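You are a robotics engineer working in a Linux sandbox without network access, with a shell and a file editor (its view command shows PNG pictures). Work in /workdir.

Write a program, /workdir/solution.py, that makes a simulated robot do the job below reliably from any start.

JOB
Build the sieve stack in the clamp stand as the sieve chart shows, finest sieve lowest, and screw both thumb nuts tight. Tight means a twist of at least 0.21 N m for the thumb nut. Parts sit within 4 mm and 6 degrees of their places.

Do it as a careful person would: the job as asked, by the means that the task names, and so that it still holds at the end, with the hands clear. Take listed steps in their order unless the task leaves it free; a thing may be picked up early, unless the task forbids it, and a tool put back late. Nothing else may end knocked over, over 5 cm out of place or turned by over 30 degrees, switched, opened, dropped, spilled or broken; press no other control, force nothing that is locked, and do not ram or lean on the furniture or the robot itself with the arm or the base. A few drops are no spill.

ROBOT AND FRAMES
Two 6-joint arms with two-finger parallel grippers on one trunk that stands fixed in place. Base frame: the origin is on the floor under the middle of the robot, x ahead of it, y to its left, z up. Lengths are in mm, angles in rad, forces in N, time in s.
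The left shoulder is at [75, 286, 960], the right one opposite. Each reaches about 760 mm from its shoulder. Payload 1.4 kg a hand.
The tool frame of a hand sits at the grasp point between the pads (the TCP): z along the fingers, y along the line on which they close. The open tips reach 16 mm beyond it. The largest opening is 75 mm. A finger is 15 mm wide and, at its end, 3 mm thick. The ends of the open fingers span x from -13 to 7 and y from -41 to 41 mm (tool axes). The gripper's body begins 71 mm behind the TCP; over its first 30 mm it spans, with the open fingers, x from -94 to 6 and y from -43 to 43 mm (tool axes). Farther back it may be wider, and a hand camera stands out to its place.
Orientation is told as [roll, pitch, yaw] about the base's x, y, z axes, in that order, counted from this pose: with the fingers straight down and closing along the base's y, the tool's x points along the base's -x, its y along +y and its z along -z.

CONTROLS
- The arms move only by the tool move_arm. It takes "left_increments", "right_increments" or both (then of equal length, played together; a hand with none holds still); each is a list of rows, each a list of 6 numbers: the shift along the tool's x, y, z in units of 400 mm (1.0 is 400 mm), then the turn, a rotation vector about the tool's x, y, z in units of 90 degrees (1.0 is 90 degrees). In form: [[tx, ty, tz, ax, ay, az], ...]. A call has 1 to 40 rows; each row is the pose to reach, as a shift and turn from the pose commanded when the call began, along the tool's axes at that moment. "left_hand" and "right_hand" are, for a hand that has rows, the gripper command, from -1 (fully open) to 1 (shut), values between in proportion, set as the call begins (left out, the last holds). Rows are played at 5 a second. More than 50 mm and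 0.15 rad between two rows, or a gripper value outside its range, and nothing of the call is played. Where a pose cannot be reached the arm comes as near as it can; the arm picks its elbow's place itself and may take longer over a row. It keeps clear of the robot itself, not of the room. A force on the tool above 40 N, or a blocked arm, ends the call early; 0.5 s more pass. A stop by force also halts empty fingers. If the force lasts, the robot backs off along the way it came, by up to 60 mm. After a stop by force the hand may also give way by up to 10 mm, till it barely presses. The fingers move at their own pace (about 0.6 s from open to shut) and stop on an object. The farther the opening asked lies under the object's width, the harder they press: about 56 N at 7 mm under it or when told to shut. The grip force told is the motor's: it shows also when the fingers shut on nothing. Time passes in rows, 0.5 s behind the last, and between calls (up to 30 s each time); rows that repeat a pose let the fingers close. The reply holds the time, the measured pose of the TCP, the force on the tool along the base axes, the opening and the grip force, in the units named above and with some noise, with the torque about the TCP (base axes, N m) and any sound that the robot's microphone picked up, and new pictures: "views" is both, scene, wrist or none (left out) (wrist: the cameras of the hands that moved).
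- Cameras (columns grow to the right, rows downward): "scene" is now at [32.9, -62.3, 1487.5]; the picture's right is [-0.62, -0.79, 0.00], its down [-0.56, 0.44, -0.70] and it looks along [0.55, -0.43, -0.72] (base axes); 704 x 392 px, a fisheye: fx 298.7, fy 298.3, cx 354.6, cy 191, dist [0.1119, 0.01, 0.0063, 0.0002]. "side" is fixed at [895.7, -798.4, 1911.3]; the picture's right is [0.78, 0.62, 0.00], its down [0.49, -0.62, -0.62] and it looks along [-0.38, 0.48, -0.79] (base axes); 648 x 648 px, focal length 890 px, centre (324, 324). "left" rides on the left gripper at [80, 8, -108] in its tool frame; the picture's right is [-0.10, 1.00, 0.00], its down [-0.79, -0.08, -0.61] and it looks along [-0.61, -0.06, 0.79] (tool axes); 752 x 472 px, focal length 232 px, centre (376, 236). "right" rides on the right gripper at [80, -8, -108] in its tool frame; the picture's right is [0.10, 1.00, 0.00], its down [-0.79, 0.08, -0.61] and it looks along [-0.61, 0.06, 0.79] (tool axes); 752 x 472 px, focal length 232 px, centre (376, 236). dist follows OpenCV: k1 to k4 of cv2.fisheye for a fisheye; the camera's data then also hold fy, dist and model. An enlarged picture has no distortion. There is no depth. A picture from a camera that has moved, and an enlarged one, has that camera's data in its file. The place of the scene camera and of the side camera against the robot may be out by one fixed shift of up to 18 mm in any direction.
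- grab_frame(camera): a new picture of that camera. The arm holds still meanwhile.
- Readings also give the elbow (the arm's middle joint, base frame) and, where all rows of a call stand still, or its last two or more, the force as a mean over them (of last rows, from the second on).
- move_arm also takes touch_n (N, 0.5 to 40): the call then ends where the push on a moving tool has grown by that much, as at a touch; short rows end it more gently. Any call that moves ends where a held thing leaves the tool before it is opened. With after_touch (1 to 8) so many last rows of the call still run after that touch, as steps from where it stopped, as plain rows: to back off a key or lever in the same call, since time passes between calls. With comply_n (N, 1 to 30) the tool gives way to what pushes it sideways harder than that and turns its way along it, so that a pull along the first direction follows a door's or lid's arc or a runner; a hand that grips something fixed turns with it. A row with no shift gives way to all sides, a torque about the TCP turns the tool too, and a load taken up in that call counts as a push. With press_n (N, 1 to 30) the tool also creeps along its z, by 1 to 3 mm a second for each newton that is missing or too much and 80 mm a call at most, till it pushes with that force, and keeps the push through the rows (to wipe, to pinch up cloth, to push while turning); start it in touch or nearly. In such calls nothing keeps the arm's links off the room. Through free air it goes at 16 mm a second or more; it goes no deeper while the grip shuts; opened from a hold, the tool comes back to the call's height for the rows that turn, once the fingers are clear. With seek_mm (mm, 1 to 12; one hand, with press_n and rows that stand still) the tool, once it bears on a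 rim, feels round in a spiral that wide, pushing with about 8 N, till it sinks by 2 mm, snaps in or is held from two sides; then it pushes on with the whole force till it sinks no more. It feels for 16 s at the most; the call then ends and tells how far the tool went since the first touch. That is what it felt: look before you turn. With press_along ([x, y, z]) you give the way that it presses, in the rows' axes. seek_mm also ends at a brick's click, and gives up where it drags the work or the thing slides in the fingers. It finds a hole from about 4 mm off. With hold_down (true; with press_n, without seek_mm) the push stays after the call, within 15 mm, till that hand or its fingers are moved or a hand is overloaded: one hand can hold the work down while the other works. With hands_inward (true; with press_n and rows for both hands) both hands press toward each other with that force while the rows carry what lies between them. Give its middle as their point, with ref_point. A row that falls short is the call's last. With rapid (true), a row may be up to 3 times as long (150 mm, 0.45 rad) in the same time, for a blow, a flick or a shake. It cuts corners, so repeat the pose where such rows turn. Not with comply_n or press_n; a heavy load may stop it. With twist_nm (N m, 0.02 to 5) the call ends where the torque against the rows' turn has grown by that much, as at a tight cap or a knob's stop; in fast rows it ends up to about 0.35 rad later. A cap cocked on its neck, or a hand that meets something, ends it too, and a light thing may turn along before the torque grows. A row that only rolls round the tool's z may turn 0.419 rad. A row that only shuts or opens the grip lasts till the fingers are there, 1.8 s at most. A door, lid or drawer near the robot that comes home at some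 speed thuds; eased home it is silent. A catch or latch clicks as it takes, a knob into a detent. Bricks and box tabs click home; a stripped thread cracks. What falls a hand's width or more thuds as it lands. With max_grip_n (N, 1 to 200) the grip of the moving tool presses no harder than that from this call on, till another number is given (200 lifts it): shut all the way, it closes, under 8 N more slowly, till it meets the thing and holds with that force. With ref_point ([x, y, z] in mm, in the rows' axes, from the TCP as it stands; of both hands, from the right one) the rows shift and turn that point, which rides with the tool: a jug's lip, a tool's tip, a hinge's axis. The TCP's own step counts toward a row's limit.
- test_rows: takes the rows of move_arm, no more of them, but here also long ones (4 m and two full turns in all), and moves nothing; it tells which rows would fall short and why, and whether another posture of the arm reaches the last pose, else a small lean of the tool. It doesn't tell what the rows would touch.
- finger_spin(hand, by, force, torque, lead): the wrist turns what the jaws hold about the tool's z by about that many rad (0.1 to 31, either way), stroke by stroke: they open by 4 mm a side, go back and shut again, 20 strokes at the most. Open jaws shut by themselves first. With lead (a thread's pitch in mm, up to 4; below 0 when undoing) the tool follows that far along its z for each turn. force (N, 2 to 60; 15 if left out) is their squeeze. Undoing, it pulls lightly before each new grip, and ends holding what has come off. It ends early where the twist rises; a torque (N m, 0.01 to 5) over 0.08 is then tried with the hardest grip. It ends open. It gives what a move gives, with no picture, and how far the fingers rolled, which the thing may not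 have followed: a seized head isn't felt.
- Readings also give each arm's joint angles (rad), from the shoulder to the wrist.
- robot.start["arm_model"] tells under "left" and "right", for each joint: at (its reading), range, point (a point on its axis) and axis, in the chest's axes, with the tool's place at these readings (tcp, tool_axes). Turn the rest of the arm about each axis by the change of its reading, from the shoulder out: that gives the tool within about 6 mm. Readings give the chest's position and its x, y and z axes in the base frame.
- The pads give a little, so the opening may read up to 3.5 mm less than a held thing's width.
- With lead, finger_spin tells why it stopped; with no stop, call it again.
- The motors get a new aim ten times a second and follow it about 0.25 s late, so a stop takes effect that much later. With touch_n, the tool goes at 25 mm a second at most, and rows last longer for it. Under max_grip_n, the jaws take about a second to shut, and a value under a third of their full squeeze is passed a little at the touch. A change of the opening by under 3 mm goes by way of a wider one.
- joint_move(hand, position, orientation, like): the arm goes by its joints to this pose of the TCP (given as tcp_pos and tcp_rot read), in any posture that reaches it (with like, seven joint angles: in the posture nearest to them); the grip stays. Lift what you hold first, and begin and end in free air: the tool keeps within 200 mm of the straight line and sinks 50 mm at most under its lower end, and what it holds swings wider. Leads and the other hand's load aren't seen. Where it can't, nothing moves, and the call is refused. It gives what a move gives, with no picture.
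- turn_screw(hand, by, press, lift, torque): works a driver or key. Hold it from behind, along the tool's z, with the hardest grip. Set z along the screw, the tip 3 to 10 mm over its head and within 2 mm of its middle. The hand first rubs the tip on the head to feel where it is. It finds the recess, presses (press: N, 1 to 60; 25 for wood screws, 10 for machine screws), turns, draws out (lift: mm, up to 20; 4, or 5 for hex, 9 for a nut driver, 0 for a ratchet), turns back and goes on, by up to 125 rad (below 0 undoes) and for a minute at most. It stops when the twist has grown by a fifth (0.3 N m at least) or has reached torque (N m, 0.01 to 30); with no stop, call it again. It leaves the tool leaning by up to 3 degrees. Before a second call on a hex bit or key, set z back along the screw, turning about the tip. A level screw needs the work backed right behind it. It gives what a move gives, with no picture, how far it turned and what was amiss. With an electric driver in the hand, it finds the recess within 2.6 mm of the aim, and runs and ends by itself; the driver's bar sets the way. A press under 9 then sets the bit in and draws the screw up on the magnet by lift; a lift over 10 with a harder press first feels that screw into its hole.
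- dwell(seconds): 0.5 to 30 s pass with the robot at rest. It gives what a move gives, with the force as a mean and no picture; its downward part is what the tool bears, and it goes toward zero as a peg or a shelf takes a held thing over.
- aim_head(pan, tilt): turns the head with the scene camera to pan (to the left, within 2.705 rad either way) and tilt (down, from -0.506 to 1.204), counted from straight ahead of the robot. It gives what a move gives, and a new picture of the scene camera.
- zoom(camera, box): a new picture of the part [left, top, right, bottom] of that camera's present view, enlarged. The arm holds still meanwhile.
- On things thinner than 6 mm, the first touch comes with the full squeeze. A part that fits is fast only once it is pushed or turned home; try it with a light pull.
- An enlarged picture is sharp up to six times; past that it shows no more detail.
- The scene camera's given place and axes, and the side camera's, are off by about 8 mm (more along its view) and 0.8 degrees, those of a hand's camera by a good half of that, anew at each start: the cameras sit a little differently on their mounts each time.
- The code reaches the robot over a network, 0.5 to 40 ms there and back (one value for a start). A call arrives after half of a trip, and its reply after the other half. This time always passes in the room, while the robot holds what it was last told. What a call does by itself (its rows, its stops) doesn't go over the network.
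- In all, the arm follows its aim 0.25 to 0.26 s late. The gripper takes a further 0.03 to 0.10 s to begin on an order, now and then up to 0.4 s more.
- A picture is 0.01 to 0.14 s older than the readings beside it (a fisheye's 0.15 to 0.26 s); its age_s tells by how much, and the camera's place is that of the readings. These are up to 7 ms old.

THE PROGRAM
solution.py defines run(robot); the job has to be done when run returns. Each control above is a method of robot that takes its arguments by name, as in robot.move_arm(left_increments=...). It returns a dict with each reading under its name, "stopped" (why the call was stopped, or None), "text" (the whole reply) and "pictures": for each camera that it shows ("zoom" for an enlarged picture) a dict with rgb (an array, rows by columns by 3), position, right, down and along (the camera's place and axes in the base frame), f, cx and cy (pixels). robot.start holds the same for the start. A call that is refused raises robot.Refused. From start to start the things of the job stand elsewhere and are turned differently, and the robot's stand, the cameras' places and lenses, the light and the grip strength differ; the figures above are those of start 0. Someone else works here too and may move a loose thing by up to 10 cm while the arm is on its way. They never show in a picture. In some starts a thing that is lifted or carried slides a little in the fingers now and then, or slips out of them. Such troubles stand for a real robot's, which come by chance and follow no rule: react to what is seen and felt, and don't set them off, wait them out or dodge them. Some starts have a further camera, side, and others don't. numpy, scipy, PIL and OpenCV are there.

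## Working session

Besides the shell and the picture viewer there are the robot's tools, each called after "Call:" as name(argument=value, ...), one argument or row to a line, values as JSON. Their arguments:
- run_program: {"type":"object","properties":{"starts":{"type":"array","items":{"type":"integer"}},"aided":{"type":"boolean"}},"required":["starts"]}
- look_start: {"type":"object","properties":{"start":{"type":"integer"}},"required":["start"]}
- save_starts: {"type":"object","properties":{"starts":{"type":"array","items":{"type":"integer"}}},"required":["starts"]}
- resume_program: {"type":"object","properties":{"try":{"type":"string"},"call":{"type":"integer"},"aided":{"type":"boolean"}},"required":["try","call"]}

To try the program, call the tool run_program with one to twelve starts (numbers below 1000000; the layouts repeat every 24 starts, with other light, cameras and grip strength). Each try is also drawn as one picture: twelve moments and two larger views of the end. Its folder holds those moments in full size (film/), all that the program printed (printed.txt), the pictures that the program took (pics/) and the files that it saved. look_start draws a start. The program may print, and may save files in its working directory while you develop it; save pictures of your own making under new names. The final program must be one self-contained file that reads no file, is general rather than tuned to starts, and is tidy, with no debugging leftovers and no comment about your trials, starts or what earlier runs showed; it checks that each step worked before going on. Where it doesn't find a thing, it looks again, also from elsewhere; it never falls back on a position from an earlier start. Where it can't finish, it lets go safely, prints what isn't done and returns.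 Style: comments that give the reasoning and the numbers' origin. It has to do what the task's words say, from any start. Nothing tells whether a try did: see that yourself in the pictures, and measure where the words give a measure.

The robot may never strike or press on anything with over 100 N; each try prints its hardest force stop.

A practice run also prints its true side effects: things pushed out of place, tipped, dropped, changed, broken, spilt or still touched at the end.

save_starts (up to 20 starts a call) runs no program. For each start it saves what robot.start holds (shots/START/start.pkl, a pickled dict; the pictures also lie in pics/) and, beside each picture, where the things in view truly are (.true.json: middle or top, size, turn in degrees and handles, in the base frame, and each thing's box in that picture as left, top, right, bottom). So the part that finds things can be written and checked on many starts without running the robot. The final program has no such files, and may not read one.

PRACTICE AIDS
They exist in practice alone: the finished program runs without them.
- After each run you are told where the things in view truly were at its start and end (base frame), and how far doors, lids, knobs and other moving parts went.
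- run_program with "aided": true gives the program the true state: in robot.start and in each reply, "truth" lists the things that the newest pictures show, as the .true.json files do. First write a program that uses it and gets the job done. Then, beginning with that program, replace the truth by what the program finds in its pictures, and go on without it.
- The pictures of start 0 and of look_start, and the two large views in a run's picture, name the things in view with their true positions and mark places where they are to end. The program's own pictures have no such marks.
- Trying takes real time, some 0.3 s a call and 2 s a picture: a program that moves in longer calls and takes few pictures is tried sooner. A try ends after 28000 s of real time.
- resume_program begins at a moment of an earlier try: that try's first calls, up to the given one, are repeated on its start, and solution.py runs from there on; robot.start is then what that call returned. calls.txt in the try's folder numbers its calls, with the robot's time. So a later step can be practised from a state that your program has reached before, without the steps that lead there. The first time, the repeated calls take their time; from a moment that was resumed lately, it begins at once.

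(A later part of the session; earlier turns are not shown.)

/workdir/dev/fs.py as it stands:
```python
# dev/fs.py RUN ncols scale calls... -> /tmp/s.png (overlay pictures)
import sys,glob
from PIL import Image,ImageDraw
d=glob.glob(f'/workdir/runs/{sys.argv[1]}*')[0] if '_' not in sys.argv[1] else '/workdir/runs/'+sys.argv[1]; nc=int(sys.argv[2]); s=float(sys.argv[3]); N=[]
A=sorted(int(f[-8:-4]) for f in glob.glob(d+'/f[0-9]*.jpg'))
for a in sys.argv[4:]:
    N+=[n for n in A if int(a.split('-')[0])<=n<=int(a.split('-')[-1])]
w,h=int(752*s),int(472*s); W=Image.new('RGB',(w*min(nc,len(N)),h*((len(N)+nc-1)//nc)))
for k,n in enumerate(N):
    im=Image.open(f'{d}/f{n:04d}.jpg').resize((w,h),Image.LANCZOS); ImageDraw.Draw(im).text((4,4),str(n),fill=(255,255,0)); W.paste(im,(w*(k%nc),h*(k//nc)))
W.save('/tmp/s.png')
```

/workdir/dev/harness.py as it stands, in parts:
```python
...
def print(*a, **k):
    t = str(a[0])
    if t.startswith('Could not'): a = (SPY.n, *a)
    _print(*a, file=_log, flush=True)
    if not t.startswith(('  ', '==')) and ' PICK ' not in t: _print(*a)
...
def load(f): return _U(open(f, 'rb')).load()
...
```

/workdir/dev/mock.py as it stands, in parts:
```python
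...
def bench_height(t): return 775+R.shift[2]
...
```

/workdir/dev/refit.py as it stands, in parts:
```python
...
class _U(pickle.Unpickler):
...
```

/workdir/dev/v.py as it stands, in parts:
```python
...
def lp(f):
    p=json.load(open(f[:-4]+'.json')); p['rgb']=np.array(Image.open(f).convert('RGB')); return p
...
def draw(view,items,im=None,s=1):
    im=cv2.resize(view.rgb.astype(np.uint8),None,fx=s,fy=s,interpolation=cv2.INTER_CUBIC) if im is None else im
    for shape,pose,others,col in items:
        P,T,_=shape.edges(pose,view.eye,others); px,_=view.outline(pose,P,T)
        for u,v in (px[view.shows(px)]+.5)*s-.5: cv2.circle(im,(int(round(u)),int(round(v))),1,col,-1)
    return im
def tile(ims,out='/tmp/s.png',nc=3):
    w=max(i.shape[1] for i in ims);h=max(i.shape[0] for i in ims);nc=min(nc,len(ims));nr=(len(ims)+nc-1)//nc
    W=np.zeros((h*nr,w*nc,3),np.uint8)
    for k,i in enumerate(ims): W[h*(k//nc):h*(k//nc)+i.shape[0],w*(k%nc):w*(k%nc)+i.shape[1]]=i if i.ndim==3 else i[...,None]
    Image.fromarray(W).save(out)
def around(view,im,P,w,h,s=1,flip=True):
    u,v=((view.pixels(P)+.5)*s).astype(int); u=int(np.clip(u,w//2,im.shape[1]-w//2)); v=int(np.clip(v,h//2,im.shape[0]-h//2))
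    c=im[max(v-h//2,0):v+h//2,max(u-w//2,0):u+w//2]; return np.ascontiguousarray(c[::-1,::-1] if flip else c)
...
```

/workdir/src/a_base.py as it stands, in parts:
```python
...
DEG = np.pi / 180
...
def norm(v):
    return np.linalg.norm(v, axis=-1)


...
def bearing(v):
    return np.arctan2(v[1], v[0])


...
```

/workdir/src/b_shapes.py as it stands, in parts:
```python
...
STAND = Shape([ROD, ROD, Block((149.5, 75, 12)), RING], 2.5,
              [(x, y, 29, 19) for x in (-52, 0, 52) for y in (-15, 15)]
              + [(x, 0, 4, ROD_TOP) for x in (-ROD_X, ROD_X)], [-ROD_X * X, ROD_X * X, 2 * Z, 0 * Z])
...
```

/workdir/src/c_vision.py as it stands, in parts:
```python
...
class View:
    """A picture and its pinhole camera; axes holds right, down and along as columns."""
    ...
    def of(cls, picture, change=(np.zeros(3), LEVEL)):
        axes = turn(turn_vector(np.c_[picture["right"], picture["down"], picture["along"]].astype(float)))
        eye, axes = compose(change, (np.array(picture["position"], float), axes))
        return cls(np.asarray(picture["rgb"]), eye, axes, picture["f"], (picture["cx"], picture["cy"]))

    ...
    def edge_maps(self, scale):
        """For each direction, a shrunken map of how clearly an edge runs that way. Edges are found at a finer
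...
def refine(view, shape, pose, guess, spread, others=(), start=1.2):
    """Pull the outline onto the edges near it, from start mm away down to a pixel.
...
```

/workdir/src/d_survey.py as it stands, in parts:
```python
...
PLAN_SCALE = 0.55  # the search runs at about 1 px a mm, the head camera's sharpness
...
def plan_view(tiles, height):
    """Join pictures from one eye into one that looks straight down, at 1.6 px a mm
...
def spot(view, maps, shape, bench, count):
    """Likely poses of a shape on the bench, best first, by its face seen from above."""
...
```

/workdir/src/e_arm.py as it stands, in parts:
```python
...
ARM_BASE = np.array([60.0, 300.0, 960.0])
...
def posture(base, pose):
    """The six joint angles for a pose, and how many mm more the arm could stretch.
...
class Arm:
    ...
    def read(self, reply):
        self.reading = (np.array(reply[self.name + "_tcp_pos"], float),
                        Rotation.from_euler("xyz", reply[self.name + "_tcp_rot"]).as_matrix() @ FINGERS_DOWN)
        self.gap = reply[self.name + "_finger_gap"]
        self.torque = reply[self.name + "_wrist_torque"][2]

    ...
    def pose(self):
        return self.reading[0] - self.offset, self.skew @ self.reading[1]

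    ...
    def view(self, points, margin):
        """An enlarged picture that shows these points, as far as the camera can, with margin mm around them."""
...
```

```bash
cd /workdir; cat dev/harness.py dev/m0.py dev/b.sh dev/lg.sh dev/ed.py; cat dev/mock.py; ls runs | tail -30
```

```text
# ---- development harness (never part of the final program) ----
import pickle, io, traceback, time, os
from PIL import Image
np.set_printoptions(precision=1, suppress=True, linewidth=200, legacy='1.25')
G = globals()
_print = print; _log = open('log.txt', 'w')
def print(*a, **k):
    t = str(a[0])
    if t.startswith('Could not'): a = (SPY.n, *a)
    _print(*a, file=_log, flush=True)
    if not t.startswith(('  ', '==')) and ' PICK ' not in t: _print(*a)
SHN = {id(G[k]): k for k in ('SIEVE','LID','BAR','SLEEVE','NUT','STAND','FINGERTIPS')}
class Spy:
    def __init__(s, robot, n=0):
        s.r = robot; s.n = n; s.start = robot.start; s.Refused = robot.Refused; s.truth = robot.start.get('truth'); s.t = 0; s.last = {}; s.cost = {}
    def __getattr__(s, name):
        def call(**k):
            s.n += 1; t0 = time.time(); r = getattr(s.r, name)(**k); s.cost.setdefault(name, []).append(time.time() - t0)
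            if r.get('truth') and r.get('pictures'): s.truth = r['truth']
            s.t = r.get('t', s.t)
            if 'left_tcp_pos' in r: s.last = r
            odd = [x for x in r if 'reach' in x or 'sound' in x or 'heard' in x]
            if r.get('stopped') or odd: print(f'  !! {s.n}', r.get('stopped'), [(x[:40], str(r[x])[:80]) for x in odd])
            return r
        return call
SPY = None; T0 = time.time()
def _draw(view, shape, pose, others, im=None, col=(0,255,255)):
    im = np.ascontiguousarray(view.rgb.astype(np.uint8)).copy() if im is None else im
    P, T, _ = shape.edges(pose, view.eye, others); px, _ = view.outline(pose, P, T)
    for u, v in px[view.shows(px)]: cv2.circle(im, (int(round(u)), int(round(v))), 1, col, -1)
    return im
class _P(pickle.Pickler):
    def persistent_id(s, o):
        if o is SPY: return 'SPY'
        if id(o) in SHN: return SHN[id(o)]
        if isinstance(o, type) and G.get(o.__name__) is o and o.__module__ == Job.__module__: return o.__name__
    def reducer_override(s, o):
        if not isinstance(o, type) and type(o).__module__ == Job.__module__: return (object.__new__, (type(o),), {k: v for k, v in o.__dict__.items() if k not in ('smooth', 'maps')})
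        return NotImplemented
class _U(pickle.Unpickler):
    def persistent_load(s, k): return G[k]
def dump(o, f):
    with open(f, 'wb') as h: _P(h).dump(o)
def load(f): return _U(open(f, 'rb')).load()
_locate = locate; _last = [None, None]; FITS = []
def locate(v, shape, guess, reach, tilt, yaw=0.0, others=()):
    t0 = time.time(); fit = _locate(v, shape, guess, reach, tilt, yaw, others)
    nm = SHN.get(id(shape), 'ASM'); extra = ''; drawn = shape
    at = np.zeros(3) if nm not in ('ASM', 'STAND') else Z * np.clip(v.eye[2] - 50 - guess[0][2], 0, 240)
    if nm == 'ASM' and fit.slides is not None:
        drawn = Shape(shape.bodies, shape.step, (), shape.places + fit.slides); extra = f'top {(guess[1] @ drawn.places[min(len(drawn.places) - 1, 11)])[:2]}'
    print(f'  {SPY.n} {nm} r{reach:g} s{fit.support:.2f} d', fit.pose[0] + fit.pose[1] @ at - guess[0] - guess[1] @ at, 'a', turn_vector(fit.pose[1] @ guess[1].T) / DEG, extra, f'{time.time()-t0:.1f}s')
    im = _draw(v, drawn, fit.pose, others, _last[1] if _last[0] == SPY.n else None, (255,0,255) if _last[0] == SPY.n else (0,255,255)); _last[:] = SPY.n, im
    Image.fromarray(im[::-1, ::-1]).save(f'f{SPY.n:04d}.jpg', quality=80)
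    FITS.append(dict(n=SPY.n, sum=int(v.rgb.astype(np.int64).sum()), cam=(v.eye, v.axes, v.f, v.centre), shape=_desc(shape), guess=guess, reach=reach, tilt=tilt, yaw=yaw, others=[(_desc(s), p) for s, p in others], pose=fit.pose, support=fit.support, slides=fit.slides))
    return fit
def _desc(s):
    if id(s) in SHN: return SHN[id(s)]
    if type(s.bodies[0]) is Hull:
        P = s.bodies[1].planes; return ('GRIPPER', 2 * P[np.argmin(P[:, 1]), 3])
    return ('ASM', [(next(k for k in SHN.values() if G[k].bodies[0] is b), at.copy()) for b, at in zip(s.bodies[4:], s.places[4:])])
def tr(names, near):
    C = [t for t in SPY.truth or [] if any(n in t['name'] for n in names)]
    return min(C, key=lambda t: norm(np.array(t['centre']) - near)) if C else None
def wrap_method(cls, name, before=None, after=None):
    f = getattr(cls, name, None)
    if f is None: return
    def g(s, *a, **k):
        if before: before(s, *a, **k)
        r = f(s, *a, **k)
        if after: after(s, r, *a, **k)
        return r
    setattr(cls, name, g)
def _fit_after(job, miss, arm, seat, *a):
    p = compose(arm.pose, arm.hold); nm = arm.held.name.split()[-1]
    t = tr(['test sieve' if nm == 'sieve' else nm], p[0]); s = tr(['clamp stand'], p[0]); extra = ''
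    if t and s:
        T = np.array(t['centre'], float) - t['size'][2] / 2 * Z - np.array([*s['centre'][:2], 775]); extra = f"true {T - (seat[0] - job.stand.pose[0])} tilt {t.get('tilt')} yaw {t['yaw']} stand {s['centre'][:2]} {s['yaw']} {s.get('tilt')}"
    print(f'  {SPY.n} miss', miss, f'lean {lean(p[1])/DEG:.1f} gap {arm.gap}', extra)
wrap_method(Job, 'sight_fit', after=_fit_after)
wrap_method(Job, 'pick', before=lambda j, c, p: print(f'{SPY.n} t={SPY.t:.0f} PICK {p.name}', p.pose[0], f'{c.arm.name} tilt {c.tilt/DEG:.0f} yaw {c.pick_yaw/DEG:.0f}/{c.place_yaw/DEG:.0f} ease {c.ease:.0f}'),
            after=lambda j, r, c, p: print(f'  held gap {c.arm.gap} hold', c.arm.hold[0], 'offset', c.arm.offset, 'skew', turn_vector(c.arm.skew) / DEG))
wrap_method(Job, 'survey', after=lambda j, r, *a, **k: print(f'  {SPY.n}', "survey", len(j.loose), 'of', len(j.to_fit), 'bench', round(j.bench, 1), j.stand.pose[0]))
wrap_method(Arm, 'lower', after=lambda a, r, goal, *x, **k: print(f'  {SPY.n} lowered', a.pose[0] - goal[0], 'cmd', a.aim[0] - a.reading[0]))
MOVES = []
wrap_method(Arm, 'play', after=lambda a, r, aims, *x, **k: MOVES.append((SPY.n, a.name, a.aim, a.reading, a.gap, SPY.last[a.name + '_force'], SPY.last[a.name + '_wrist_torque'], (len(aims), SPY.last[a.name + '_grasp_force']))))
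def checkpoint(job):
    dump(job, f'state{SPY.n:04d}.pkl'); print(f'== checkpoint {SPY.n} t {SPY.t:.0f} wall {time.time() - T0:.0f}')
def tru(p):
    t = tr(['nut'], p); s = tr(['clamp stand'], p)
    return f"nut {t and (t['centre'], t['yaw'])} st {s and (s['centre'][:2], s['yaw'], s.get('tilt'))}".replace('.0', '')
wrap_method(Swing, 'swing_back', after=lambda s, h: print(f'  {SPY.n} h {h:.2f}', s.lack(s.yaws[1]), tru(s.place()[0])))
wrap_method(Swing, 'rehearse', after=lambda s, h: print(f'  {SPY.n} rehearsed', s.arm.name, s.yaws[1:] / DEG, [round(s.friction, 2)]))
wrap_method(Swing, 'firm_stroke', before=lambda s, pin: setattr(s, 'm0', len(MOVES)), after=lambda s, r, pin: print(f'  {SPY.n} firm', pin, r, ' '.join(f'{100 * (m[6][2] - np.mean(s.friction)):.0f}' for m in MOVES[s.m0:]), 'Fz', MOVES[-3][5][2]))
def run(robot):
    global SPY
    SPY = Spy(robot, RESUME[1] if RESUME else 0)
    try:
        main(load(f'/workdir/runs/{RESUME[0]}/state{RESUME[1]:04d}.pkl') if RESUME else None)
    except Exception: print(traceback.format_exc()[-900:])
    dump(FITS, 'fits.pkl'); dump(MOVES, 'moves.pkl'); print('calls', SPY.n, 't', SPY.t, 'wall', round(time.time() - T0), {k: (len(v), round(sum(v))) for k, v in SPY.cost.items()})
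def main(job):
    if job is None: job = Job(SPY); job.done = 0
    else: job.assemble()
    steps = steps_of(job)[job.done:]
    while steps and attempt(job, *steps[0]):
        steps.pop(0); job.done += 1; checkpoint(job)
    clear_hands(job); print('left', len(steps))
#!/bin/bash
# dev/b.sh MAIN [RUN CALL]: builds a development solution.py
cd /workdir; { cat src/*.py dev/harness.py; if [ -n "$2" ]; then echo "RESUME = ('$2', $3)"; else echo "RESUME = None"; fi; cat dev/$1.py; } > solution.py; python3 -m py_compile solution.py
#!/bin/bash
# dev/lg.sh RUN a b [grep]: log lines of calls a..b
awk -v a=$2 -v b=$3 '{n=($1=="!!")?$2:$1; if (n+0>0) c=n+0; if (c>=a && c<=b) print}' /workdir/runs/$1/log.txt | grep -E "${4:-.}" | sed -E 's/ +/ /g; s/ [0-9.]+s$//; s/\[ /[/g' | cut -c1-130
def sub(f, a, b, n=1):
    f='/workdir/'+(f if '/' in f else f'src/{f}.py'); s=open(f).read(); assert s.count(a)>=1, (f,a); assert n==0 or s.count(a)==n, (f,a,s.count(a)); open(f,'w').write(s.replace(a,b))
def cut(f,a,b,new):
    f='/workdir/'+(f if '/' in f else f'src/{f}.py'); s=open(f).read(); i=s.index(a); j=s.index(b,i) if b else len(s); open(f,'w').write(s[:i]+new+s[j:])
# dry run of the whole program on the 24 layouts: joint model + perfect vision. usage: mock.py seed layouts...
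exec(open('/workdir/dev/v.py').read())
sys.path.insert(0,'/workdir/dev'); from lay import layout
import traceback
D=np.array([1,5.5,1.5,13,9,9])*1e-3
class Robot:
    class Refused(Exception): pass
    def __init__(s,n,rng):
        s.start=pickle.load(open(f'/workdir/shots/{n}/start.pkl','rb')); s.rng=rng; s.n=0; s.t=0; s.worst={}
        s.aim={h:reading(s.start,h) for h in('left','right')}; s.pose=dict(s.aim); s.gap=dict(left=75,right=75)
        s.base=dict(left=ARM_BASE,right=ARM_BASE*(1,-1,1)); s.q={h:posture(s.base[h],s.aim[h])[0] for h in s.aim}
        s.shift=rng.normal(0,9,3)
        s.err={h:(rng.normal(0,4,3)-s.shift,turn(rng.normal(0,1,3)*(3,1.5,3.5)*DEG)) for h in s.aim}
    def true(s,h,p=None): p=p or s.pose[h]; return p[0]-s.err[h][0],s.err[h][1]@p[1]
    def move_arm(s,**k):
        h='left' if 'left_increments' in k else 'right'; a0=s.aim[h]; s.n+=1; arm=JOB.arms[h=='right']; out={}
        for r in k[h+'_increments']:
            a=compose(a0,(np.array(r[:3])*400,turn(np.array(r[3:])*90*DEG)))
            assert norm(a[0]-s.aim[h][0])<50 and norm(turn_vector(a[1]@s.aim[h][1].T))<.15
            s.aim[h]=a; s.t+=.2
            c=posture(s.base[h],(a[0]+s.rng.normal(0,.55,3),a[1]))[0]; s.q[h]=np.clip(s.q[h],c-D,c+D); s.pose[h]=links(s.base[h],s.q[h])[1]
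            if JOB.stand and STEP[0][:3] not in('run','scr'):
                P=JOB.posts(); t=s.true(h)
                P=P[norm(P[:,:3]-t[0])>42] if STEP[0][-3:]!='bar' else posts_of([Part('',STAND,JOB.stand.pose)])
                c=arm.clearances([t],s.gap[h],P,JOB.bench)[0]
                if c<s.worst.get(STEP[0],(0,))[0]: s.worst[STEP[0]]=(round(c),(t[0]-JOB.stand.pose[0]).round(),(arm.offset-s.err[h][0]).round(),[f.name for f in traceback.extract_stack()[-7:-3] if f.name not in('settle','g','fit_next')][-2:])
        s.t+=.5
        if h+'_hand' in k:
            o=(1-k[h+'_hand'])/2*75; nm=STEP[0].split()[-1]
            s.gap[h]=35 if abs(o-42)<.1 else o if o>1 else dict(lid=23,bar=23,sleeve=19).get(nm,27)
        e=Rotation.from_matrix(s.pose[h][1]@FINGERS_DOWN).as_euler('xyz')
        return {h+'_tcp_pos':s.pose[h][0].round(1),h+'_tcp_rot':e.round(3),h+'_finger_gap':s.gap[h],h+'_wrist_torque':[0,0,.5*(s.gap[h]==27)],'stopped':None}
STEP=['']; CUR=[None]
class V: pass
def _view(arm,points,margin):
    CUR[0]=arm; R.n+=1; R.t+=.8
    c=compose(arm.mount,inverse(arm.pose)); p=c[0]+points@c[1].T
    if arm.camera.shows(arm.camera.pixels(p)).sum()<min(15,len(p)): raise Trouble('looks past')
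    v=V(); v.eye=arm.camera_pose()[0]; return v
Arm.view=_view
def locate(view,shape,guess,reach,tilt=0,yaw=0,others=()):
    a=CUR[0]
    if a.held and shape is SIEVE and reach==6:
        t=np.arccos(-a.pose[1][2,2]); return Fit(compose(guess,(-Z*max(0,t/DEG-34)*.28,turn(-Y*.3*max(0,t-36*DEG)))),1)
    if shape is FINGERTIPS or a.held and shape is a.held.shape: return Fit(guess,1)
    if shape is NUT and reach==2.5: return Fit(moved(guess,-min(1,guess[0][2]-JOB.stand.pose[0][2]-NUT_SEAT)*Z),1)
    p=compose(compose(a.pose,inverse(R.true(a.name))),guess); return Fit((p[0],turn(turn_vector(p[1]))),1,0*shape.places)
def levels_off(*a): return 0
_sf=Job.sight_fit
def sf(j,a,seat):
    st=posture(a.base,a.reading)[1]
    if st<20 and '<' not in OUT[-1]: OUT[-1]+=f'<{st:.0f}'
    return _sf(j,a,seat)
Job.sight_fit=sf
Job.head_tiles=lambda j,pan:None
def bench_height(t): return 775+R.shift[2]
def find_parts(tiles,bench,names,known):
    if names==['stand']: return [Part('stand',STAND,standing(S+R.shift,np.pi/2))]
    return [p for p in PARTS if p.name in names and (p in JOB.loose or not JOB.at_stand)]
_pick=Job.pick
def g(j,c,p): OUT.append(f"{p.name[:3].strip()}:{c.arm.name[0]}{c.tilt/DEG:.0f}/{c.pick_yaw/DEG:.0f}/{c.place_yaw/DEG:.0f}:{c.ease:.0f}" if c.ease<8 or VERB else f"{c.arm.name[0]}{c.tilt/DEG:.0f}"); _pick(j,c,p)
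Job.pick=g
_reh=Swing.rehearse
def reh(s): _reh(s); OUT.append(f'{s.arm.name[0]}~{s.yaws[1]/DEG:.0f}..{s.yaws[-1]/DEG:.0f}')
Swing.rehearse=reh
_print=print
TRIES=int(os.environ.get('T',1))
def print(t): t.startswith('A nut') or OUT.append('\n   '+t[10:]+str([(f.name,f.lineno) for f in traceback.extract_tb(sys.exc_info()[2]) if 'g_job' in f.filename or 'h_nuts' in f.filename][-2:]))
VERB=os.environ.get('V')
names=list(BANDS)+['lid','bar','sleeve','sleeve','nut','nut']
for n in list(map(int,sys.argv[2:])) or range(24):
    R=Robot(n,np.random.default_rng(n+100*int(sys.argv[1]))); L=layout(n); st=[t for t in L if t['name']=='clamp stand']
    S=np.array([*st[0]['centre'][:2],775.]) if st else np.array({7:(565,60,775.),11:(515,-40,775.),16:(515,-90,775.)}[n])
    T=[t for k in('pan','test sieve','sieve lid','clamp bar','sleeve','nut') for t in L if k in t['name']]
    PARTS=[Part(k,SHAPES[k],moved(tpose(t),R.shift)) for k,t in zip(names,T)]; OUT=[]; JOB=Job(R); t0=time.time()
    for what,step in steps_of(JOB):
        STEP[0]=what
        if not attempt(JOB,what,step): break
    _print(n,S[:2],' '.join(OUT),f'| {R.n} calls {time.time()-t0:.0f}s',{k[8:]:v for k,v in R.worst.items()},flush=True)
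039_start127
039_start132
039_start134
039_start135
039_start138
039_start142
040_start144
040_start145
040_start146
040_start147
040_start148
040_start152
040_start153
040_start154
040_start156
040_start160
040_start163
040_start166
041_start173
041_start174
041_start175
041_start179
041_start180
041_start181
041_start182
041_start183
041_start185
041_start188
041_start189
041_start191
```

```bash
cd /workdir; dev/lg.sh 041_start173 1140 1162 | cut -c1-220 | head -60; cat runs/041_start173/printed.txt | tail -15 | cut -c1-200
```

```text
 1141 ASM r10 s0.64 d [4.2 -1.9 4.5] a [0.3 -0.6 -0.1] top [-0. 0.7]
 1141 NUT r2.5 s0.73 d [0.9 1.2 -0.2] a [0.1 -0.1 0. ]
1143 Could not screw the right nut tight: the twist on the nut rises to 0.15 N m only.
 1157 ASM r45 s0.40 d [15.9 -25.9 -6.9] a [1.1 1.1 -1.6] top [-0.2 0.5]
 1157 ASM r55 s0.37 d [34.2 -30.1 -15.6] a [3.3 7. -7.8] top [-0. 0.6]
 1158 ASM r45 s0.40 d [43.5 -32. -13.8] a [2.7 8.2 -8.4] top [0. 0.8]
 1158 ASM r55 s0.37 d [25.4 -26.1 -6.5] a [0.4 4.6 -9.3] top [-0.2 0.7]
1158 Could not screw the right nut tight: the left hand's camera does not find the stand.
A nut is tight at 0.48 N m.
1143 Could not screw the right nut tight: the twist on the nut rises to 0.15 N m only.
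1158 Could not screw the right nut tight: the left hand's camera does not find the stand.
1172 Could not screw the right nut tight: the left hand's camera does not find the stand.
1186 Could not screw the right nut tight: the left hand's camera does not find the stand.
1200 Could not screw the right nut tight: the left hand's camera does not find the stand.
1214 Could not screw the right nut tight: the left hand's camera does not find the stand.
1228 Could not screw the right nut tight: the left hand's camera does not find the stand.
1242 Could not screw the right nut tight: the left hand's camera does not find the stand.
left 2
calls 1244 t 2497.9 wall 4996 {'move_arm': (755, 3176), 'aim_head': (10, 17), 'zoom': (479, 535)}
```

```bash
cd /workdir; python3 dev/fs.py 041_start173 2 0.6 1157 1158 1171 1241; ls runs/041_start173/pics | tail -8; grep -E "^ *(11[4-5][0-9]) " runs/041_start173/calls.txt | cut -c1-160
```

```text
993_zoom.json
993_zoom.png
995_zoom.json
995_zoom.png
997_zoom.json
997_zoom.png
999_zoom.json
999_zoom.png
1140 2251.8 s move_arm
1141 2251.9 s zoom
1142 2255.0 s move_arm
1143 2257.4 s move_arm
1144 2263.2 s move_arm
1145 2264.1 s move_arm
1146 2265.1 s move_arm
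1147 2266.1 s aim_head
1148 2266.1 s zoom
1149 2266.2 s zoom
1150 2266.2 s zoom
1151 2266.3 s zoom
1152 2266.3 s zoom
1153 2266.3 s zoom
1154 2266.4 s zoom
1155 2266.4 s zoom
1156 2273.6 s move_arm
1157 2273.6 s zoom
1158 2283.6 s zoom
1159 2297.9 s move_arm
```

View /tmp/s.png

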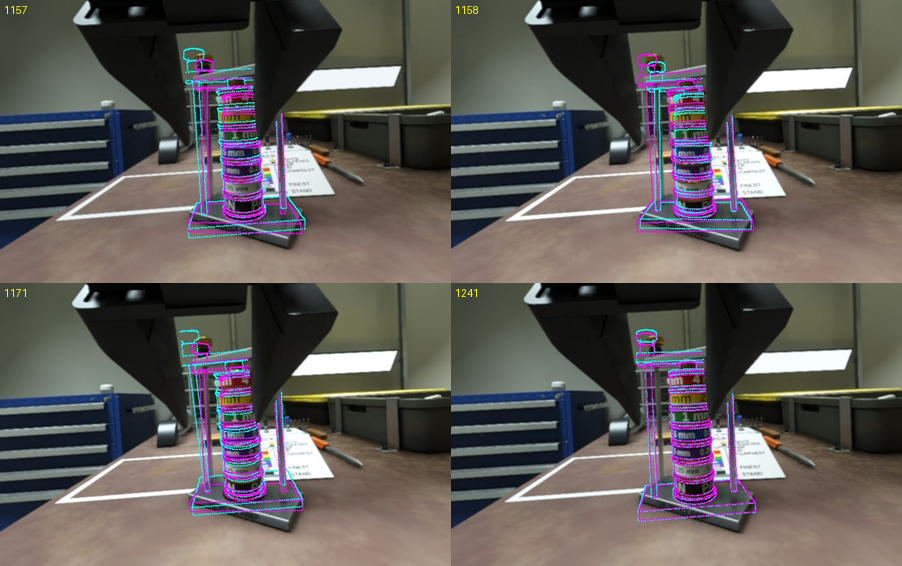

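```bash
cd /workdir; cat dev/v.py; cat > /tmp/t1.py <<'E'
exec(open('/workdir/dev/v.py').read())
import glob
def tiles_of(run, calls):
    fs=sorted(glob.glob(f'/workdir/runs/{run}/pics/*_zoom.json'), key=lambda f:int(f.split('/')[-1].split('_')[0]))
    return fs
fs=tiles_of('041_start173',0)
print(len(fs), fs[-3:])
print(open(fs[-3]).read()[:600])
E
python3 /tmp/t1.py
```

```text
import sys,glob,json,pickle,time,os
from PIL import Image
for _f in sorted(glob.glob('/workdir/src/*.py')): exec(compile(open(_f).read(),_f,'exec'))
np.set_printoptions(precision=2,suppress=True,linewidth=170)
def pf(r,n): return glob.glob(f'/workdir/runs/{r}*/pics/{n:03d}_*.png')[0] if '_' not in r else glob.glob(f'/workdir/runs/{r}/pics/{n:03d}_*.png')[0]
def lp(f):
    p=json.load(open(f[:-4]+'.json')); p['rgb']=np.array(Image.open(f).convert('RGB')); return p
def reading(r,h): return np.array(r[h+'_tcp_pos'],float),Rotation.from_euler('xyz',r[h+'_tcp_rot']).as_matrix()@FINGERS_DOWN
def handpics(run):
    d=glob.glob(f'/workdir/runs/{run}*')[0] if '_' not in run else '/workdir/runs/'+run
    L=pickle.load(open(d+'/log.pkl','rb')); F=[(f,json.load(open(f[:-4]+'.json'))) for f in sorted(glob.glob(d+'/pics/*.png'))]; last=None
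    for n,k,r,t in L:
        if 'left_tcp_pos' in r: last=r
        if n in('zoom','grab_frame') and k['camera'] in('left','right'):
            m=list(r['pictures'].values())[0]
            f=[f for f,j in F if np.allclose(j['position'],m['position'],atol=.06) and abs(j['f']-m['f'])<.1 and abs(j['cx']-m['cx'])<.1]
            if f and last: yield f[0],k['camera'],last,r.get('truth')
def draw(view,items,im=None,s=1):
    im=cv2.resize(view.rgb.astype(np.uint8),None,fx=s,fy=s,interpolation=cv2.INTER_CUBIC) if im is None else im
    for shape,pose,others,col in items:
        P,T,_=shape.edges(pose,view.eye,others); px,_=view.outline(pose,P,T)
        for u,v in (px[view.shows(px)]+.5)*s-.5: cv2.circle(im,(int(round(u)),int(round(v))),1,col,-1)
    return im
def tile(ims,out='/tmp/s.png',nc=3):
    w=max(i.shape[1] for i in ims);h=max(i.shape[0] for i in ims);nc=min(nc,len(ims));nr=(len(ims)+nc-1)//nc
    W=np.zeros((h*nr,w*nc,3),np.uint8)
    for k,i in enumerate(ims): W[h*(k//nc):h*(k//nc)+i.shape[0],w*(k%nc):w*(k%nc)+i.shape[1]]=i if i.ndim==3 else i[...,None]
    Image.fromarray(W).save(out)
def around(view,im,P,w,h,s=1,flip=True):
    u,v=((view.pixels(P)+.5)*s).astype(int); u=int(np.clip(u,w//2,im.shape[1]-w//2)); v=int(np.clip(v,h//2,im.shape[0]-h//2))
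    c=im[max(v-h//2,0):v+h//2,max(u-w//2,0):u+w//2]; return np.ascontiguousarray(c[::-1,::-1] if flip else c)
def tpose(t): return np.array([*t['centre'][:2],t['centre'][2]-t['size'][2]/2],float),turn(Z*t['yaw']*DEG)
479 ['/workdir/runs/041_start173/pics/1302_zoom.json', '/workdir/runs/041_start173/pics/1304_zoom.json', '/workdir/runs/041_start173/pics/1305_zoom.json']
{"position": [42.7, -10.8, 1473.2], "right": [-0.121, -0.9927, 0.0], "down": [-0.8073, 0.0984, -0.5819], "along": [0.5776, -0.0704, -0.8132], "f": 1378.6, "cx": -272.3, "cy": 504.3, "age_s": 0.225}
```

```bash
cd /workdir; cat > dev/ht.py <<'E'
# head tile sets of a run: head_sets(run) -> list of (first pic number, [files])
exec(open('/workdir/dev/v.py').read())
def head_sets(run):
    fs=sorted(glob.glob(f'/workdir/runs/{run}/pics/*_zoom.json'), key=lambda f:int(f.split('/')[-1].split('_')[0]))
    H=[f for f in fs if json.load(open(f))['position'][2]>1400]
    return [(int(H[i].split('/')[-1].split('_')[0]),[f[:-5]+'.png' for f in H[i:i+8]]) for i in range(0,len(H)-7,8)]
def tiles_from(fs): return [View.of(lp(f)) for f in fs]
E
cat > /tmp/t1.py <<'E'
exec(open('/workdir/dev/ht.py').read())
ims=[]
for run in ['041_start173','041_start181','041_start188','040_start145','040_start147','040_start152','041_start180']:
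    S=head_sets(run); bench=bench_height(tiles_from(S[0][1]))
    for n,fs in S[:1]+S[-3:]:
        T=tiles_from(fs); view=plan_view(T,bench); maps=view.edge_maps(PLAN_SCALE)
        L=spot(view,maps,STAND,bench,5); F=sorted((refine(view,STAND,p,p,(3,3,.1,0,0,.03)) for _,p in L),key=lambda f:-f.support)
        print(run,n,[(round(f.support,2),f.pose[0][:2].round(),round(bearing(f.pose[1][:,0])/DEG)) for f in F[:2]])
    if len(ims)<4: ims.append(around(view,draw(view,[(STAND,F[0].pose,[],(0,255,255))]),F[0].pose[0]+100*Z,460,460,flip=False))
tile(ims,nc=2)
E
export OMP_NUM_THREADS=1 OPENBLAS_NUM_THREADS=1; python3 /tmp/t1.py | sed 's/np.float64//g;s/array//g'
```

```text
041_start173 5 [((0.48), ([464.,  12.]), 90), ((0.48), ([464.,  12.]), 90)]
041_start173 1267 [((0.41), ([472., -14.]), 56), ((0.39), ([472., -14.]), 55)]
041_start173 1281 [((0.41), ([472., -14.]), 56), ((0.39), ([472., -14.]), 55)]
041_start173 1295 [((0.41), ([472., -14.]), 56), ((0.39), ([472., -14.]), 55)]
041_start181 5 [((0.56), ([481., -94.]), 90), ((0.56), ([481., -94.]), 91)]
041_start181 1030 [((0.51), ([463., -98.]), 75), ((0.51), ([463., -98.]), 75)]
041_start181 1217 [((0.52), ([ 482., -135.]), 39), ((0.52), ([ 482., -135.]), 39)]
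041_start181 1322 [((0.52), ([ 481., -134.]), 39), ((0.52), ([ 481., -135.]), 39)]
041_start188 5 [((0.6), ([523., -51.]), 90), ((0.6), ([523., -51.]), 90)]
041_start188 1012 [((0.54), ([510., -54.]), 79), ((0.53), ([510., -54.]), 79)]
041_start188 1195 [((0.56), ([529., -86.]), 47), ((0.56), ([529., -86.]), 47)]
041_start188 1300 [((0.56), ([528., -86.]), 46), ((0.55), ([528., -86.]), 46)]
040_start145 5 [((0.62), ([506., -79.]), 90), ((0.62), ([506., -79.]), 90)]
040_start145 1017 [((0.52), ([449., -57.]), 36), ((0.45), ([449., -56.]), 37)]
040_start145 1072 [((0.53), ([446., -56.]), 34), ((0.42), ([447., -56.]), 33)]
040_start145 1166 [((0.53), ([446., -56.]), 34), ((0.53), ([446., -56.]), 34)]
040_start147 5 [((0.52), ([479.,  59.]), 90), ((0.52), ([479.,  59.]), 90)]
040_start147 947 [((0.47), ([500.,  99.]), 48), ((0.4), ([500.,  99.]), 47)]
040_start147 1000 [((0.45), ([499., 100.]), 47), ((0.43), ([499., 100.]), 47)]
040_start147 1124 [((0.46), ([498., 100.]), 46), ((0.4), ([498., 101.]), 48)]
040_start152 5 [((0.58), ([528., -88.]), 91), ((0.58), ([528., -88.]), 91)]
040_start152 942 [((0.51), ([477., -90.]), 47), ((0.5), ([477., -90.]), 47)]
040_start152 997 [((0.5), ([477., -90.]), 47), ((0.5), ([477., -90.]), 47)]
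040_start152 1083 [((0.51), ([477., -90.]), 47), ((0.51), ([477., -90.]), 47)]
041_start180 5 [((0.67), ([618.,  20.]), 90), ((0.67), ([618.,  20.]), 90)]
041_start180 789 [((0.58), ([618.,  19.]), 90), ((0.55), ([618.,  19.]), 90)]
041_start180 1114 [((0.57), ([613.,  19.]), 84), ((0.51), ([613.,  19.]), 83)]
041_start180 1265 [((0.57), ([612.,  18.]), 83), ((0.5), ([612.,  18.]), 81)]
```

View /tmp/s.png

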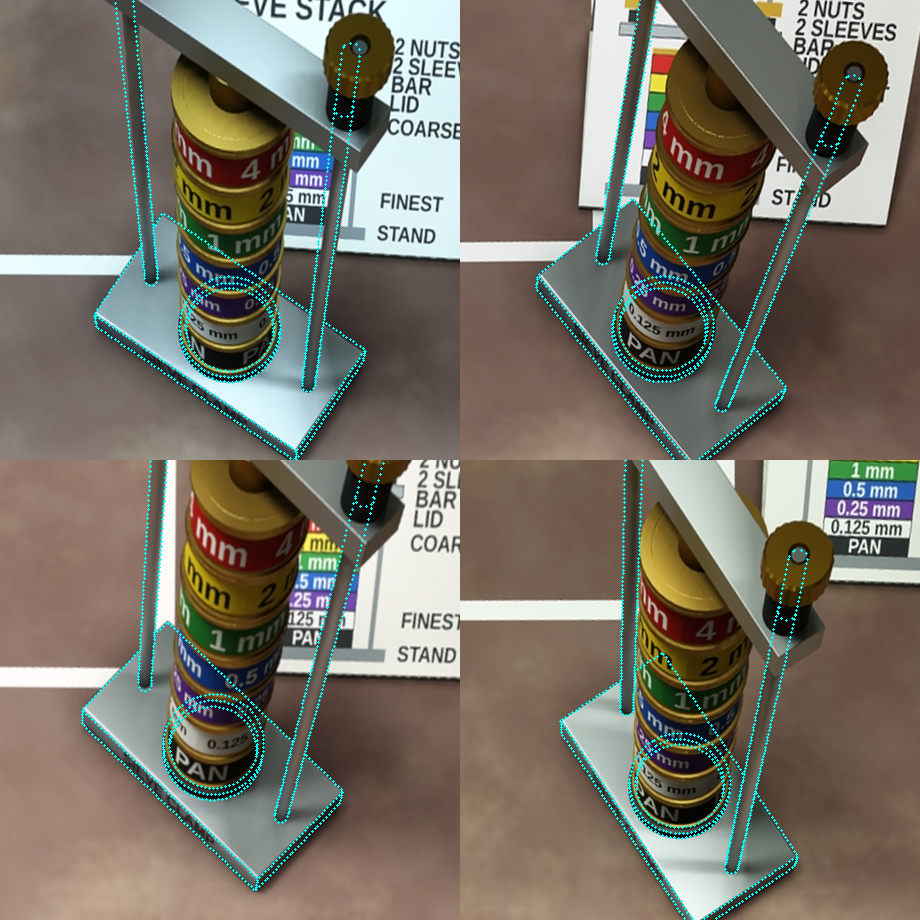

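```bash
cd /workdir; cat > /tmp/t1.py <<'E'
exec(open('/workdir/dev/ht.py').read())
for run in sorted(glob.glob('/workdir/runs/04[01]_*')):
    run=run.split('/')[-1]; S=head_sets(run); bench=bench_height(tiles_from(S[0][1])); out=[]
    for n,fs in (S[0],S[-1]):
        T=tiles_from(fs); view=plan_view(T,bench); maps=view.edge_maps(PLAN_SCALE)
        L=spot(view,maps,STAND,bench,60); F=sorted((refine(view,STAND,p,p,(3,3,.1,0,0,.03)) for _,p in L[:5]),key=lambda f:-f.support)
        far=[p for _,p in L if norm(p[0]-F[0].pose[0])>60][:5]
        out.append(f"{F[0].support:.2f}/{max([refine(view,STAND,p,p,(3,3,.1,0,0,.03)).support for p in far],default=0):.2f}")
    print(run[-3:],*out,end=' | ')
E
export OMP_NUM_THREADS=1 OPENBLAS_NUM_THREADS=1; python3 /tmp/t1.py; cat dev/mv.py dev/ds.py | head -60
```

```text
144 0.57/0.33 0.56/0.33 | 145 0.62/0.25 0.53/0.27 | 146 0.59/0.26 0.49/0.28 | 147 0.52/0.37 0.46/0.27 | 148 0.59/0.30 0.61/0.32 | 152 0.58/0.24 0.51/0.29 | 153 0.60/0.25 0.59/0.32 | 154 0.64/0.23 0.51/0.30 | 156 0.62/0.29 0.53/0.13 | 160 0.59/0.26 0.59/0.31 | 163 0.54/0.30 0.50/0.31 | 166 0.55/0.29 0.46/0.32 | 173 0.48/0.23 0.41/0.28 | 174 0.60/0.28 0.57/0.31 | 175 0.57/0.23 0.53/0.33 | 179 0.56/0.31 0.50/0.30 | 180 0.67/0.35 0.57/0.13 | 181 0.56/0.31 0.52/0.18 | 182 0.62/0.27 0.55/0.27 | 183 0.64/0.29 0.59/0.33 | 185 0.60/0.21 0.57/0.13 | 188 0.60/0.29 0.56/0.34 | 189 0.52/0.23 0.47/0.26 | 191 0.59/0.34 0.49/0.34 | # dev/mv.py RUN a b : moves in joint space
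exec(open('/workdir/dev/refit.py').read().split("if __name__")[0])
np.set_printoptions(precision=1,legacy='1.25')
M=_U(open(rdir(sys.argv[1])+'/moves.pkl','rb')).load(); P={}
for n,a,aim,rd,gap,F,T,k in M:
    b=ARM_BASE*(1,1 if a=='left' else -1,1); qa,sa=posture(b,aim); qr,sr=posture(b,rd)
    if int(sys.argv[2])<=n<=int(sys.argv[3]): print(n,a[0],k,'dA',aim[0]-P[a][0][0],'dR',rd[0]-P[a][1][0],'dqA',np.int32(1e3*(qa-P[a][2])),'dqR',np.int32(1e3*(qr-P[a][3])),'lead',np.int32(1e3*(qa-qr)),round(sa))
    P[a]=aim,rd,qa,qr
# neutral dataset access: D(run) -> list of dicts; view(d), shp(desc), oth(d)
exec(open('/workdir/dev/v.py').read())
G=globals()
def D(run):
    if not os.path.exists(f'/workdir/data/{run}.pkl'):
        P={int(np.array(Image.open(f).convert('RGB')).astype(np.int64).sum()):f for f in glob.glob(f'/workdir/runs/{run}/pics/*zoom.png')}
        pickle.dump([d|dict(file=P.get(d['sum'])) for d in pickle.load(open(f'/workdir/runs/{run}/fits.pkl','rb'))],open(f'/workdir/data/{run}.pkl','wb'))
    return pickle.load(open(f'/workdir/data/{run}.pkl','rb'))
def view(d): return View(np.array(Image.open(d['file']).convert('RGB')),*d['cam'])
def kind(d): return d['shape'] if isinstance(d['shape'],str) else d['shape'][0]
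def shp(s,play=0.8):
    if isinstance(s,str): return G[s]
    if s[0]=='GRIPPER': return gripper(abs(s[1]))
    S=STAND
    for k,at in s[1]: S=S.joined(G[k],at,play)
    return S
def oth(d): return [(shp(s),p) for s,p in d['others']]
def told(d):
    j=json.load(open(d['file'][:-4]+'.json')); return np.array(j['position'],float),turn(turn_vector(np.c_[j['right'],j['down'],j['along']].astype(float)))
def err(d,pose):
    """offset and turn (deg) from the told camera to the camera in the job's frame, at a point 130 mm ahead"""
    cam=compose(compose(d['guess'],inverse(pose)),d['cam'][:2]); t=told(d)
    return (t[0]+130*t[1][:,2])-(cam[0]+130*cam[1][:,2]),turn_vector(cam[1]@t[1].T)/DEG
```

```bash
cd /workdir; grep -E "!!|Could|PICK" runs/041_start191/log.txt | cut -c1-150 | head -30; grep -E "!!|Could" runs/041_start185/log.txt | cut -c1-170 | head
```

```text
22 t=46 PICK pan [532.  156.7 795.4] left tilt 42 yaw -17/-12 ease 12
  !! 58 stopped in row 3 (left hand): the force on the tool passed its limit at 40 N (the readings are from after the stop); the commanded pose is now
61 Could not fit the pan: the left arm was stopped (stopped in row 3 (left hand): the force on the tool passed its limit at 40 N (the readings are fro
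92 t=182 PICK pan [539.3 155.6 795.4] left tilt 46 yaw -52/-8 ease 12
121 t=248 PICK 0.125 mm sieve [400.7 160.3 795.4] left tilt 42 yaw -22/-8 ease 13
  !! 131 stopped in row 1 (left hand): the force on the tool passed its limit at 40 N (the readings are from after the stop); the commanded pose is no
132 Could not fit the 0.125 mm sieve: the left arm was stopped (stopped in row 1 (left hand): the force on the tool passed its limit at 40 N (the read
164 t=306 PICK 0.125 mm sieve [414.5 175.7 795.4] left tilt 46 yaw -19/-8 ease 12
194 t=369 PICK 0.25 mm sieve [ 457.9 -315.2  795.4] right tilt 38 yaw -2/8 ease 15
263 Could not fit the 0.25 mm sieve: the 0.25 mm sieve does not come to rest over its seat.
296 t=495 PICK 0.25 mm sieve [ 469.1 -313.7  795.4] right tilt 34 yaw -2/8 ease 14
356 Could not fit the 0.25 mm sieve: the 0.25 mm sieve does not come to rest over its seat.
389 t=618 PICK 0.25 mm sieve [ 471.2 -313.5  795.4] right tilt 42 yaw -2/8 ease 14
447 Could not fit the 0.25 mm sieve: the 0.25 mm sieve does not come to rest over its seat.
480 t=733 PICK 0.25 mm sieve [ 482.4 -313.4  795.4] right tilt 38 yaw -2/8 ease 13
539 Could not fit the 0.25 mm sieve: the 0.25 mm sieve does not come to rest over its seat.
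572 t=850 PICK 0.25 mm sieve [ 489.8 -314.3  795.4] right tilt 46 yaw -2/8 ease 13
634 Could not fit the 0.25 mm sieve: the 0.25 mm sieve does not come to rest over its seat.
666 t=966 PICK 0.25 mm sieve [ 499.2 -313.7  795.4] right tilt 34 yaw -2/8 ease 12
726 Could not fit the 0.25 mm sieve: the 0.25 mm sieve does not come to rest over its seat.
759 t=1085 PICK 0.25 mm sieve [ 508.2 -314.2  795.4] right tilt 42 yaw -2/8 ease 12
820 Could not fit the 0.25 mm sieve: the 0.25 mm sieve does not come to rest over its seat.
853 t=1204 PICK 0.25 mm sieve [ 517.8 -315.4  795.4] right tilt 50 yaw -2/8 ease 12
911 Could not fit the 0.25 mm sieve: the 0.25 mm sieve does not come to rest over its seat.
85 Could not fit the 0.25 mm sieve: the 0.25 mm sieve is not where it was seen before.
  !! 283 stopped in row 8 (right hand): the held thing left the tool; the commanded pose is now the measured one []
284 Could not fit the lid: the right hand has lost its hold.
450 Could not fit the bar: the bar does not come to rest over its seat.
565 Could not fit the bar: the bar does not come to rest over its seat.
  !! 743 stopped in row 10 (right hand): the held thing left the tool; the commanded pose is now the measured one [('heard', 'thud')]
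744 Could not fit the nut: the right hand has lost its hold.
820 Could not fit the nut: the nut is not to be seen.
851 Could not fit the nut: the nut is not to be seen.
882 Could not fit the nut: the nut is not to be seen.
```

```bash
cd /workdir; cat > /tmp/t2.py <<'E'
exec(open('/workdir/dev/refit.py').read().split("if __name__")[0])
np.set_printoptions(precision=0,legacy='1.25',suppress=True)
for run in sorted(glob.glob('/workdir/runs/04[01]_*')):
    M=_U(open(run+'/moves.pkl','rb')).load(); out=[]
    for h in('left','right'):
        b=ARM_BASE*(1,1 if h=='left' else -1,1); m=[x for x in M if x[1]==h and x[0]<600]
        L=np.array([posture(b,x[2])[0]-posture(b,x[3])[0] for x in m])*1e3; F=np.array([x[5] for x in m]); C=np.array([x[2][0]-x[3][0] for x in m])
        out.append(f"{h[0]} lead{np.int32(np.median(L,0))} c{np.int32(np.median(C,0))} F{np.int32(np.median(F,0))} |F|{np.percentile(norm(F),95):.0f}")
    print(run[-3:],*out)
E
python3 /tmp/t2.py | sed -E 's/ +/ /g; s/\[ /[/g'
```

```text
144 l lead[0 0 0 -4 -4 -5] c[0 0 1] F[0 0 0] |F|5 r lead[0 0 1 -9 -2 2] c[1 0 0] F[0 0 0] |F|5
145 l lead[0 1 0 -8 0 3] c[0 0 0] F[0 0 0] |F|5 r lead[0 0 -1 -6 0 -2] c[1 0 0] F[0 0 0] |F|4
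146 l lead[0 2 -1 -3 -3 2] c[0 0 1] F[0 0 0] |F|6 r lead[0 -3 2 -6 -3 1] c[0 0 0] F[0 0 0] |F|5
147 l lead[0 0 0 -7 0 1] c[1 0 0] F[0 0 0] |F|4 r lead[0 0 1 -6 -4 2] c[0 0 0] F[0 0 0] |F|5
148 l lead[0 0 0 -5 0 1] c[0 0 1] F[0 0 0] |F|5 r lead[0 0 1 -8 -4 1] c[1 0 0] F[0 0 0] |F|5
152 l lead[0 3 -2 -5 0 2] c[0 0 0] F[0 0 0] |F|6 r lead[0 0 1 -9 -2 0] c[1 0 0] F[0 0 0] |F|5
153 l lead[0 3 -6 0 2 3] c[0 0 1] F[0 0 0] |F|5 r lead[0 -1 0 -4 -1 0] c[0 0 0] F[0 0 0] |F|5
154 l lead[1 1 0 -9 3 4] c[1 0 0] F[0 0 0] |F|6 r lead[0 0 0 -4 -3 0] c[0 0 0] F[0 0 0] |F|5
156 l lead[0 1 0 -7 2 1] c[1 0 0] F[0 0 0] |F|6 r lead[0 1 2 -5 -1 -1] c[0 0 0] F[0 0 0] |F|6
160 l lead[-1 2 0 -6 0 1] c[0 -1 1] F[0 0 0] |F|6 r lead[0 0 2 -8 -1 -1] c[0 0 0] F[0 0 0] |F|5
163 l lead[0 0 -2 -1 -4 6] c[0 0 2] F[0 0 0] |F|5 r lead[0 -1 3 -10 -3 1] c[0 0 0] F[0 0 0] |F|5
166 l lead[0 1 0 -5 -1 0] c[0 0 1] F[0 0 0] |F|5 r lead[1 0 2 -7 -1 2] c[0 0 0] F[0 0 0] |F|6
173 l lead[0 1 0 -6 1 1] c[0 0 0] F[0 0 0] |F|4 r lead[0 -1 0 -5 -1 -2] c[0 0 1] F[0 0 0] |F|5
174 l lead[0 3 -3 1 -3 1] c[0 0 0] F[0 0 0] |F|6 r lead[0 -1 3 -8 -3 1] c[0 0 0] F[0 0 0] |F|5
175 l lead[0 2 -2 -9 1 2] c[1 0 0] F[0 0 0] |F|5 r lead[0 1 -2 -4 -3 0] c[0 0 0] F[0 0 0] |F|6
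179 l lead[1 0 0 -5 0 1] c[0 0 0] F[0 0 0] |F|5 r lead[0 0 0 -5 -3 -3] c[0 0 0] F[0 0 0] |F|5
180 l lead[0 0 1 -10 0 0] c[1 0 0] F[0 0 0] |F|6 r lead[0 1 1 -8 2 0] c[0 0 0] F[0 0 0] |F|6
181 l lead[0 2 0 -10 -2 0] c[0 0 0] F[0 0 0] |F|5 r lead[0 -1 0 -2 -3 1] c[0 0 0] F[0 0 0] |F|4
182 l lead[0 4 -4 -4 0 1] c[0 0 1] F[0 0 0] |F|5 r lead[0 1 -1 -8 -2 1] c[1 0 0] F[0 0 0] |F|4
183 l lead[0 1 0 -6 0 0] c[0 0 0] F[0 0 0] |F|6 r lead[0 0 1 -6 -3 -1] c[0 0 0] F[0 0 0] |F|5
185 l lead[0 0 0 -7 2 0] c[1 0 0] F[0 0 0] |F|6 r lead[0 -4 5 -5 0 0] c[-1 0 0] F[0 0 0] |F|5
188 l lead[0 4 -3 -5 0 2] c[1 0 0] F[0 0 0] |F|5 r lead[0 0 0 -3 -7 2] c[0 0 0] F[0 0 0] |F|5
189 l lead[0 1 0 -5 0 2] c[0 0 0] F[0 0 0] |F|6 r lead[1 0 0 -8 -2 0] c[0 0 0] F[0 0 0] |F|5
191 l lead[0 0 0 -4 1 1] c[1 0 1] F[0 0 0] |F|5 r lead[4 -13 39 -16 2 -6] c[-6 -1 -3] F[0 0 0] |F|5
```

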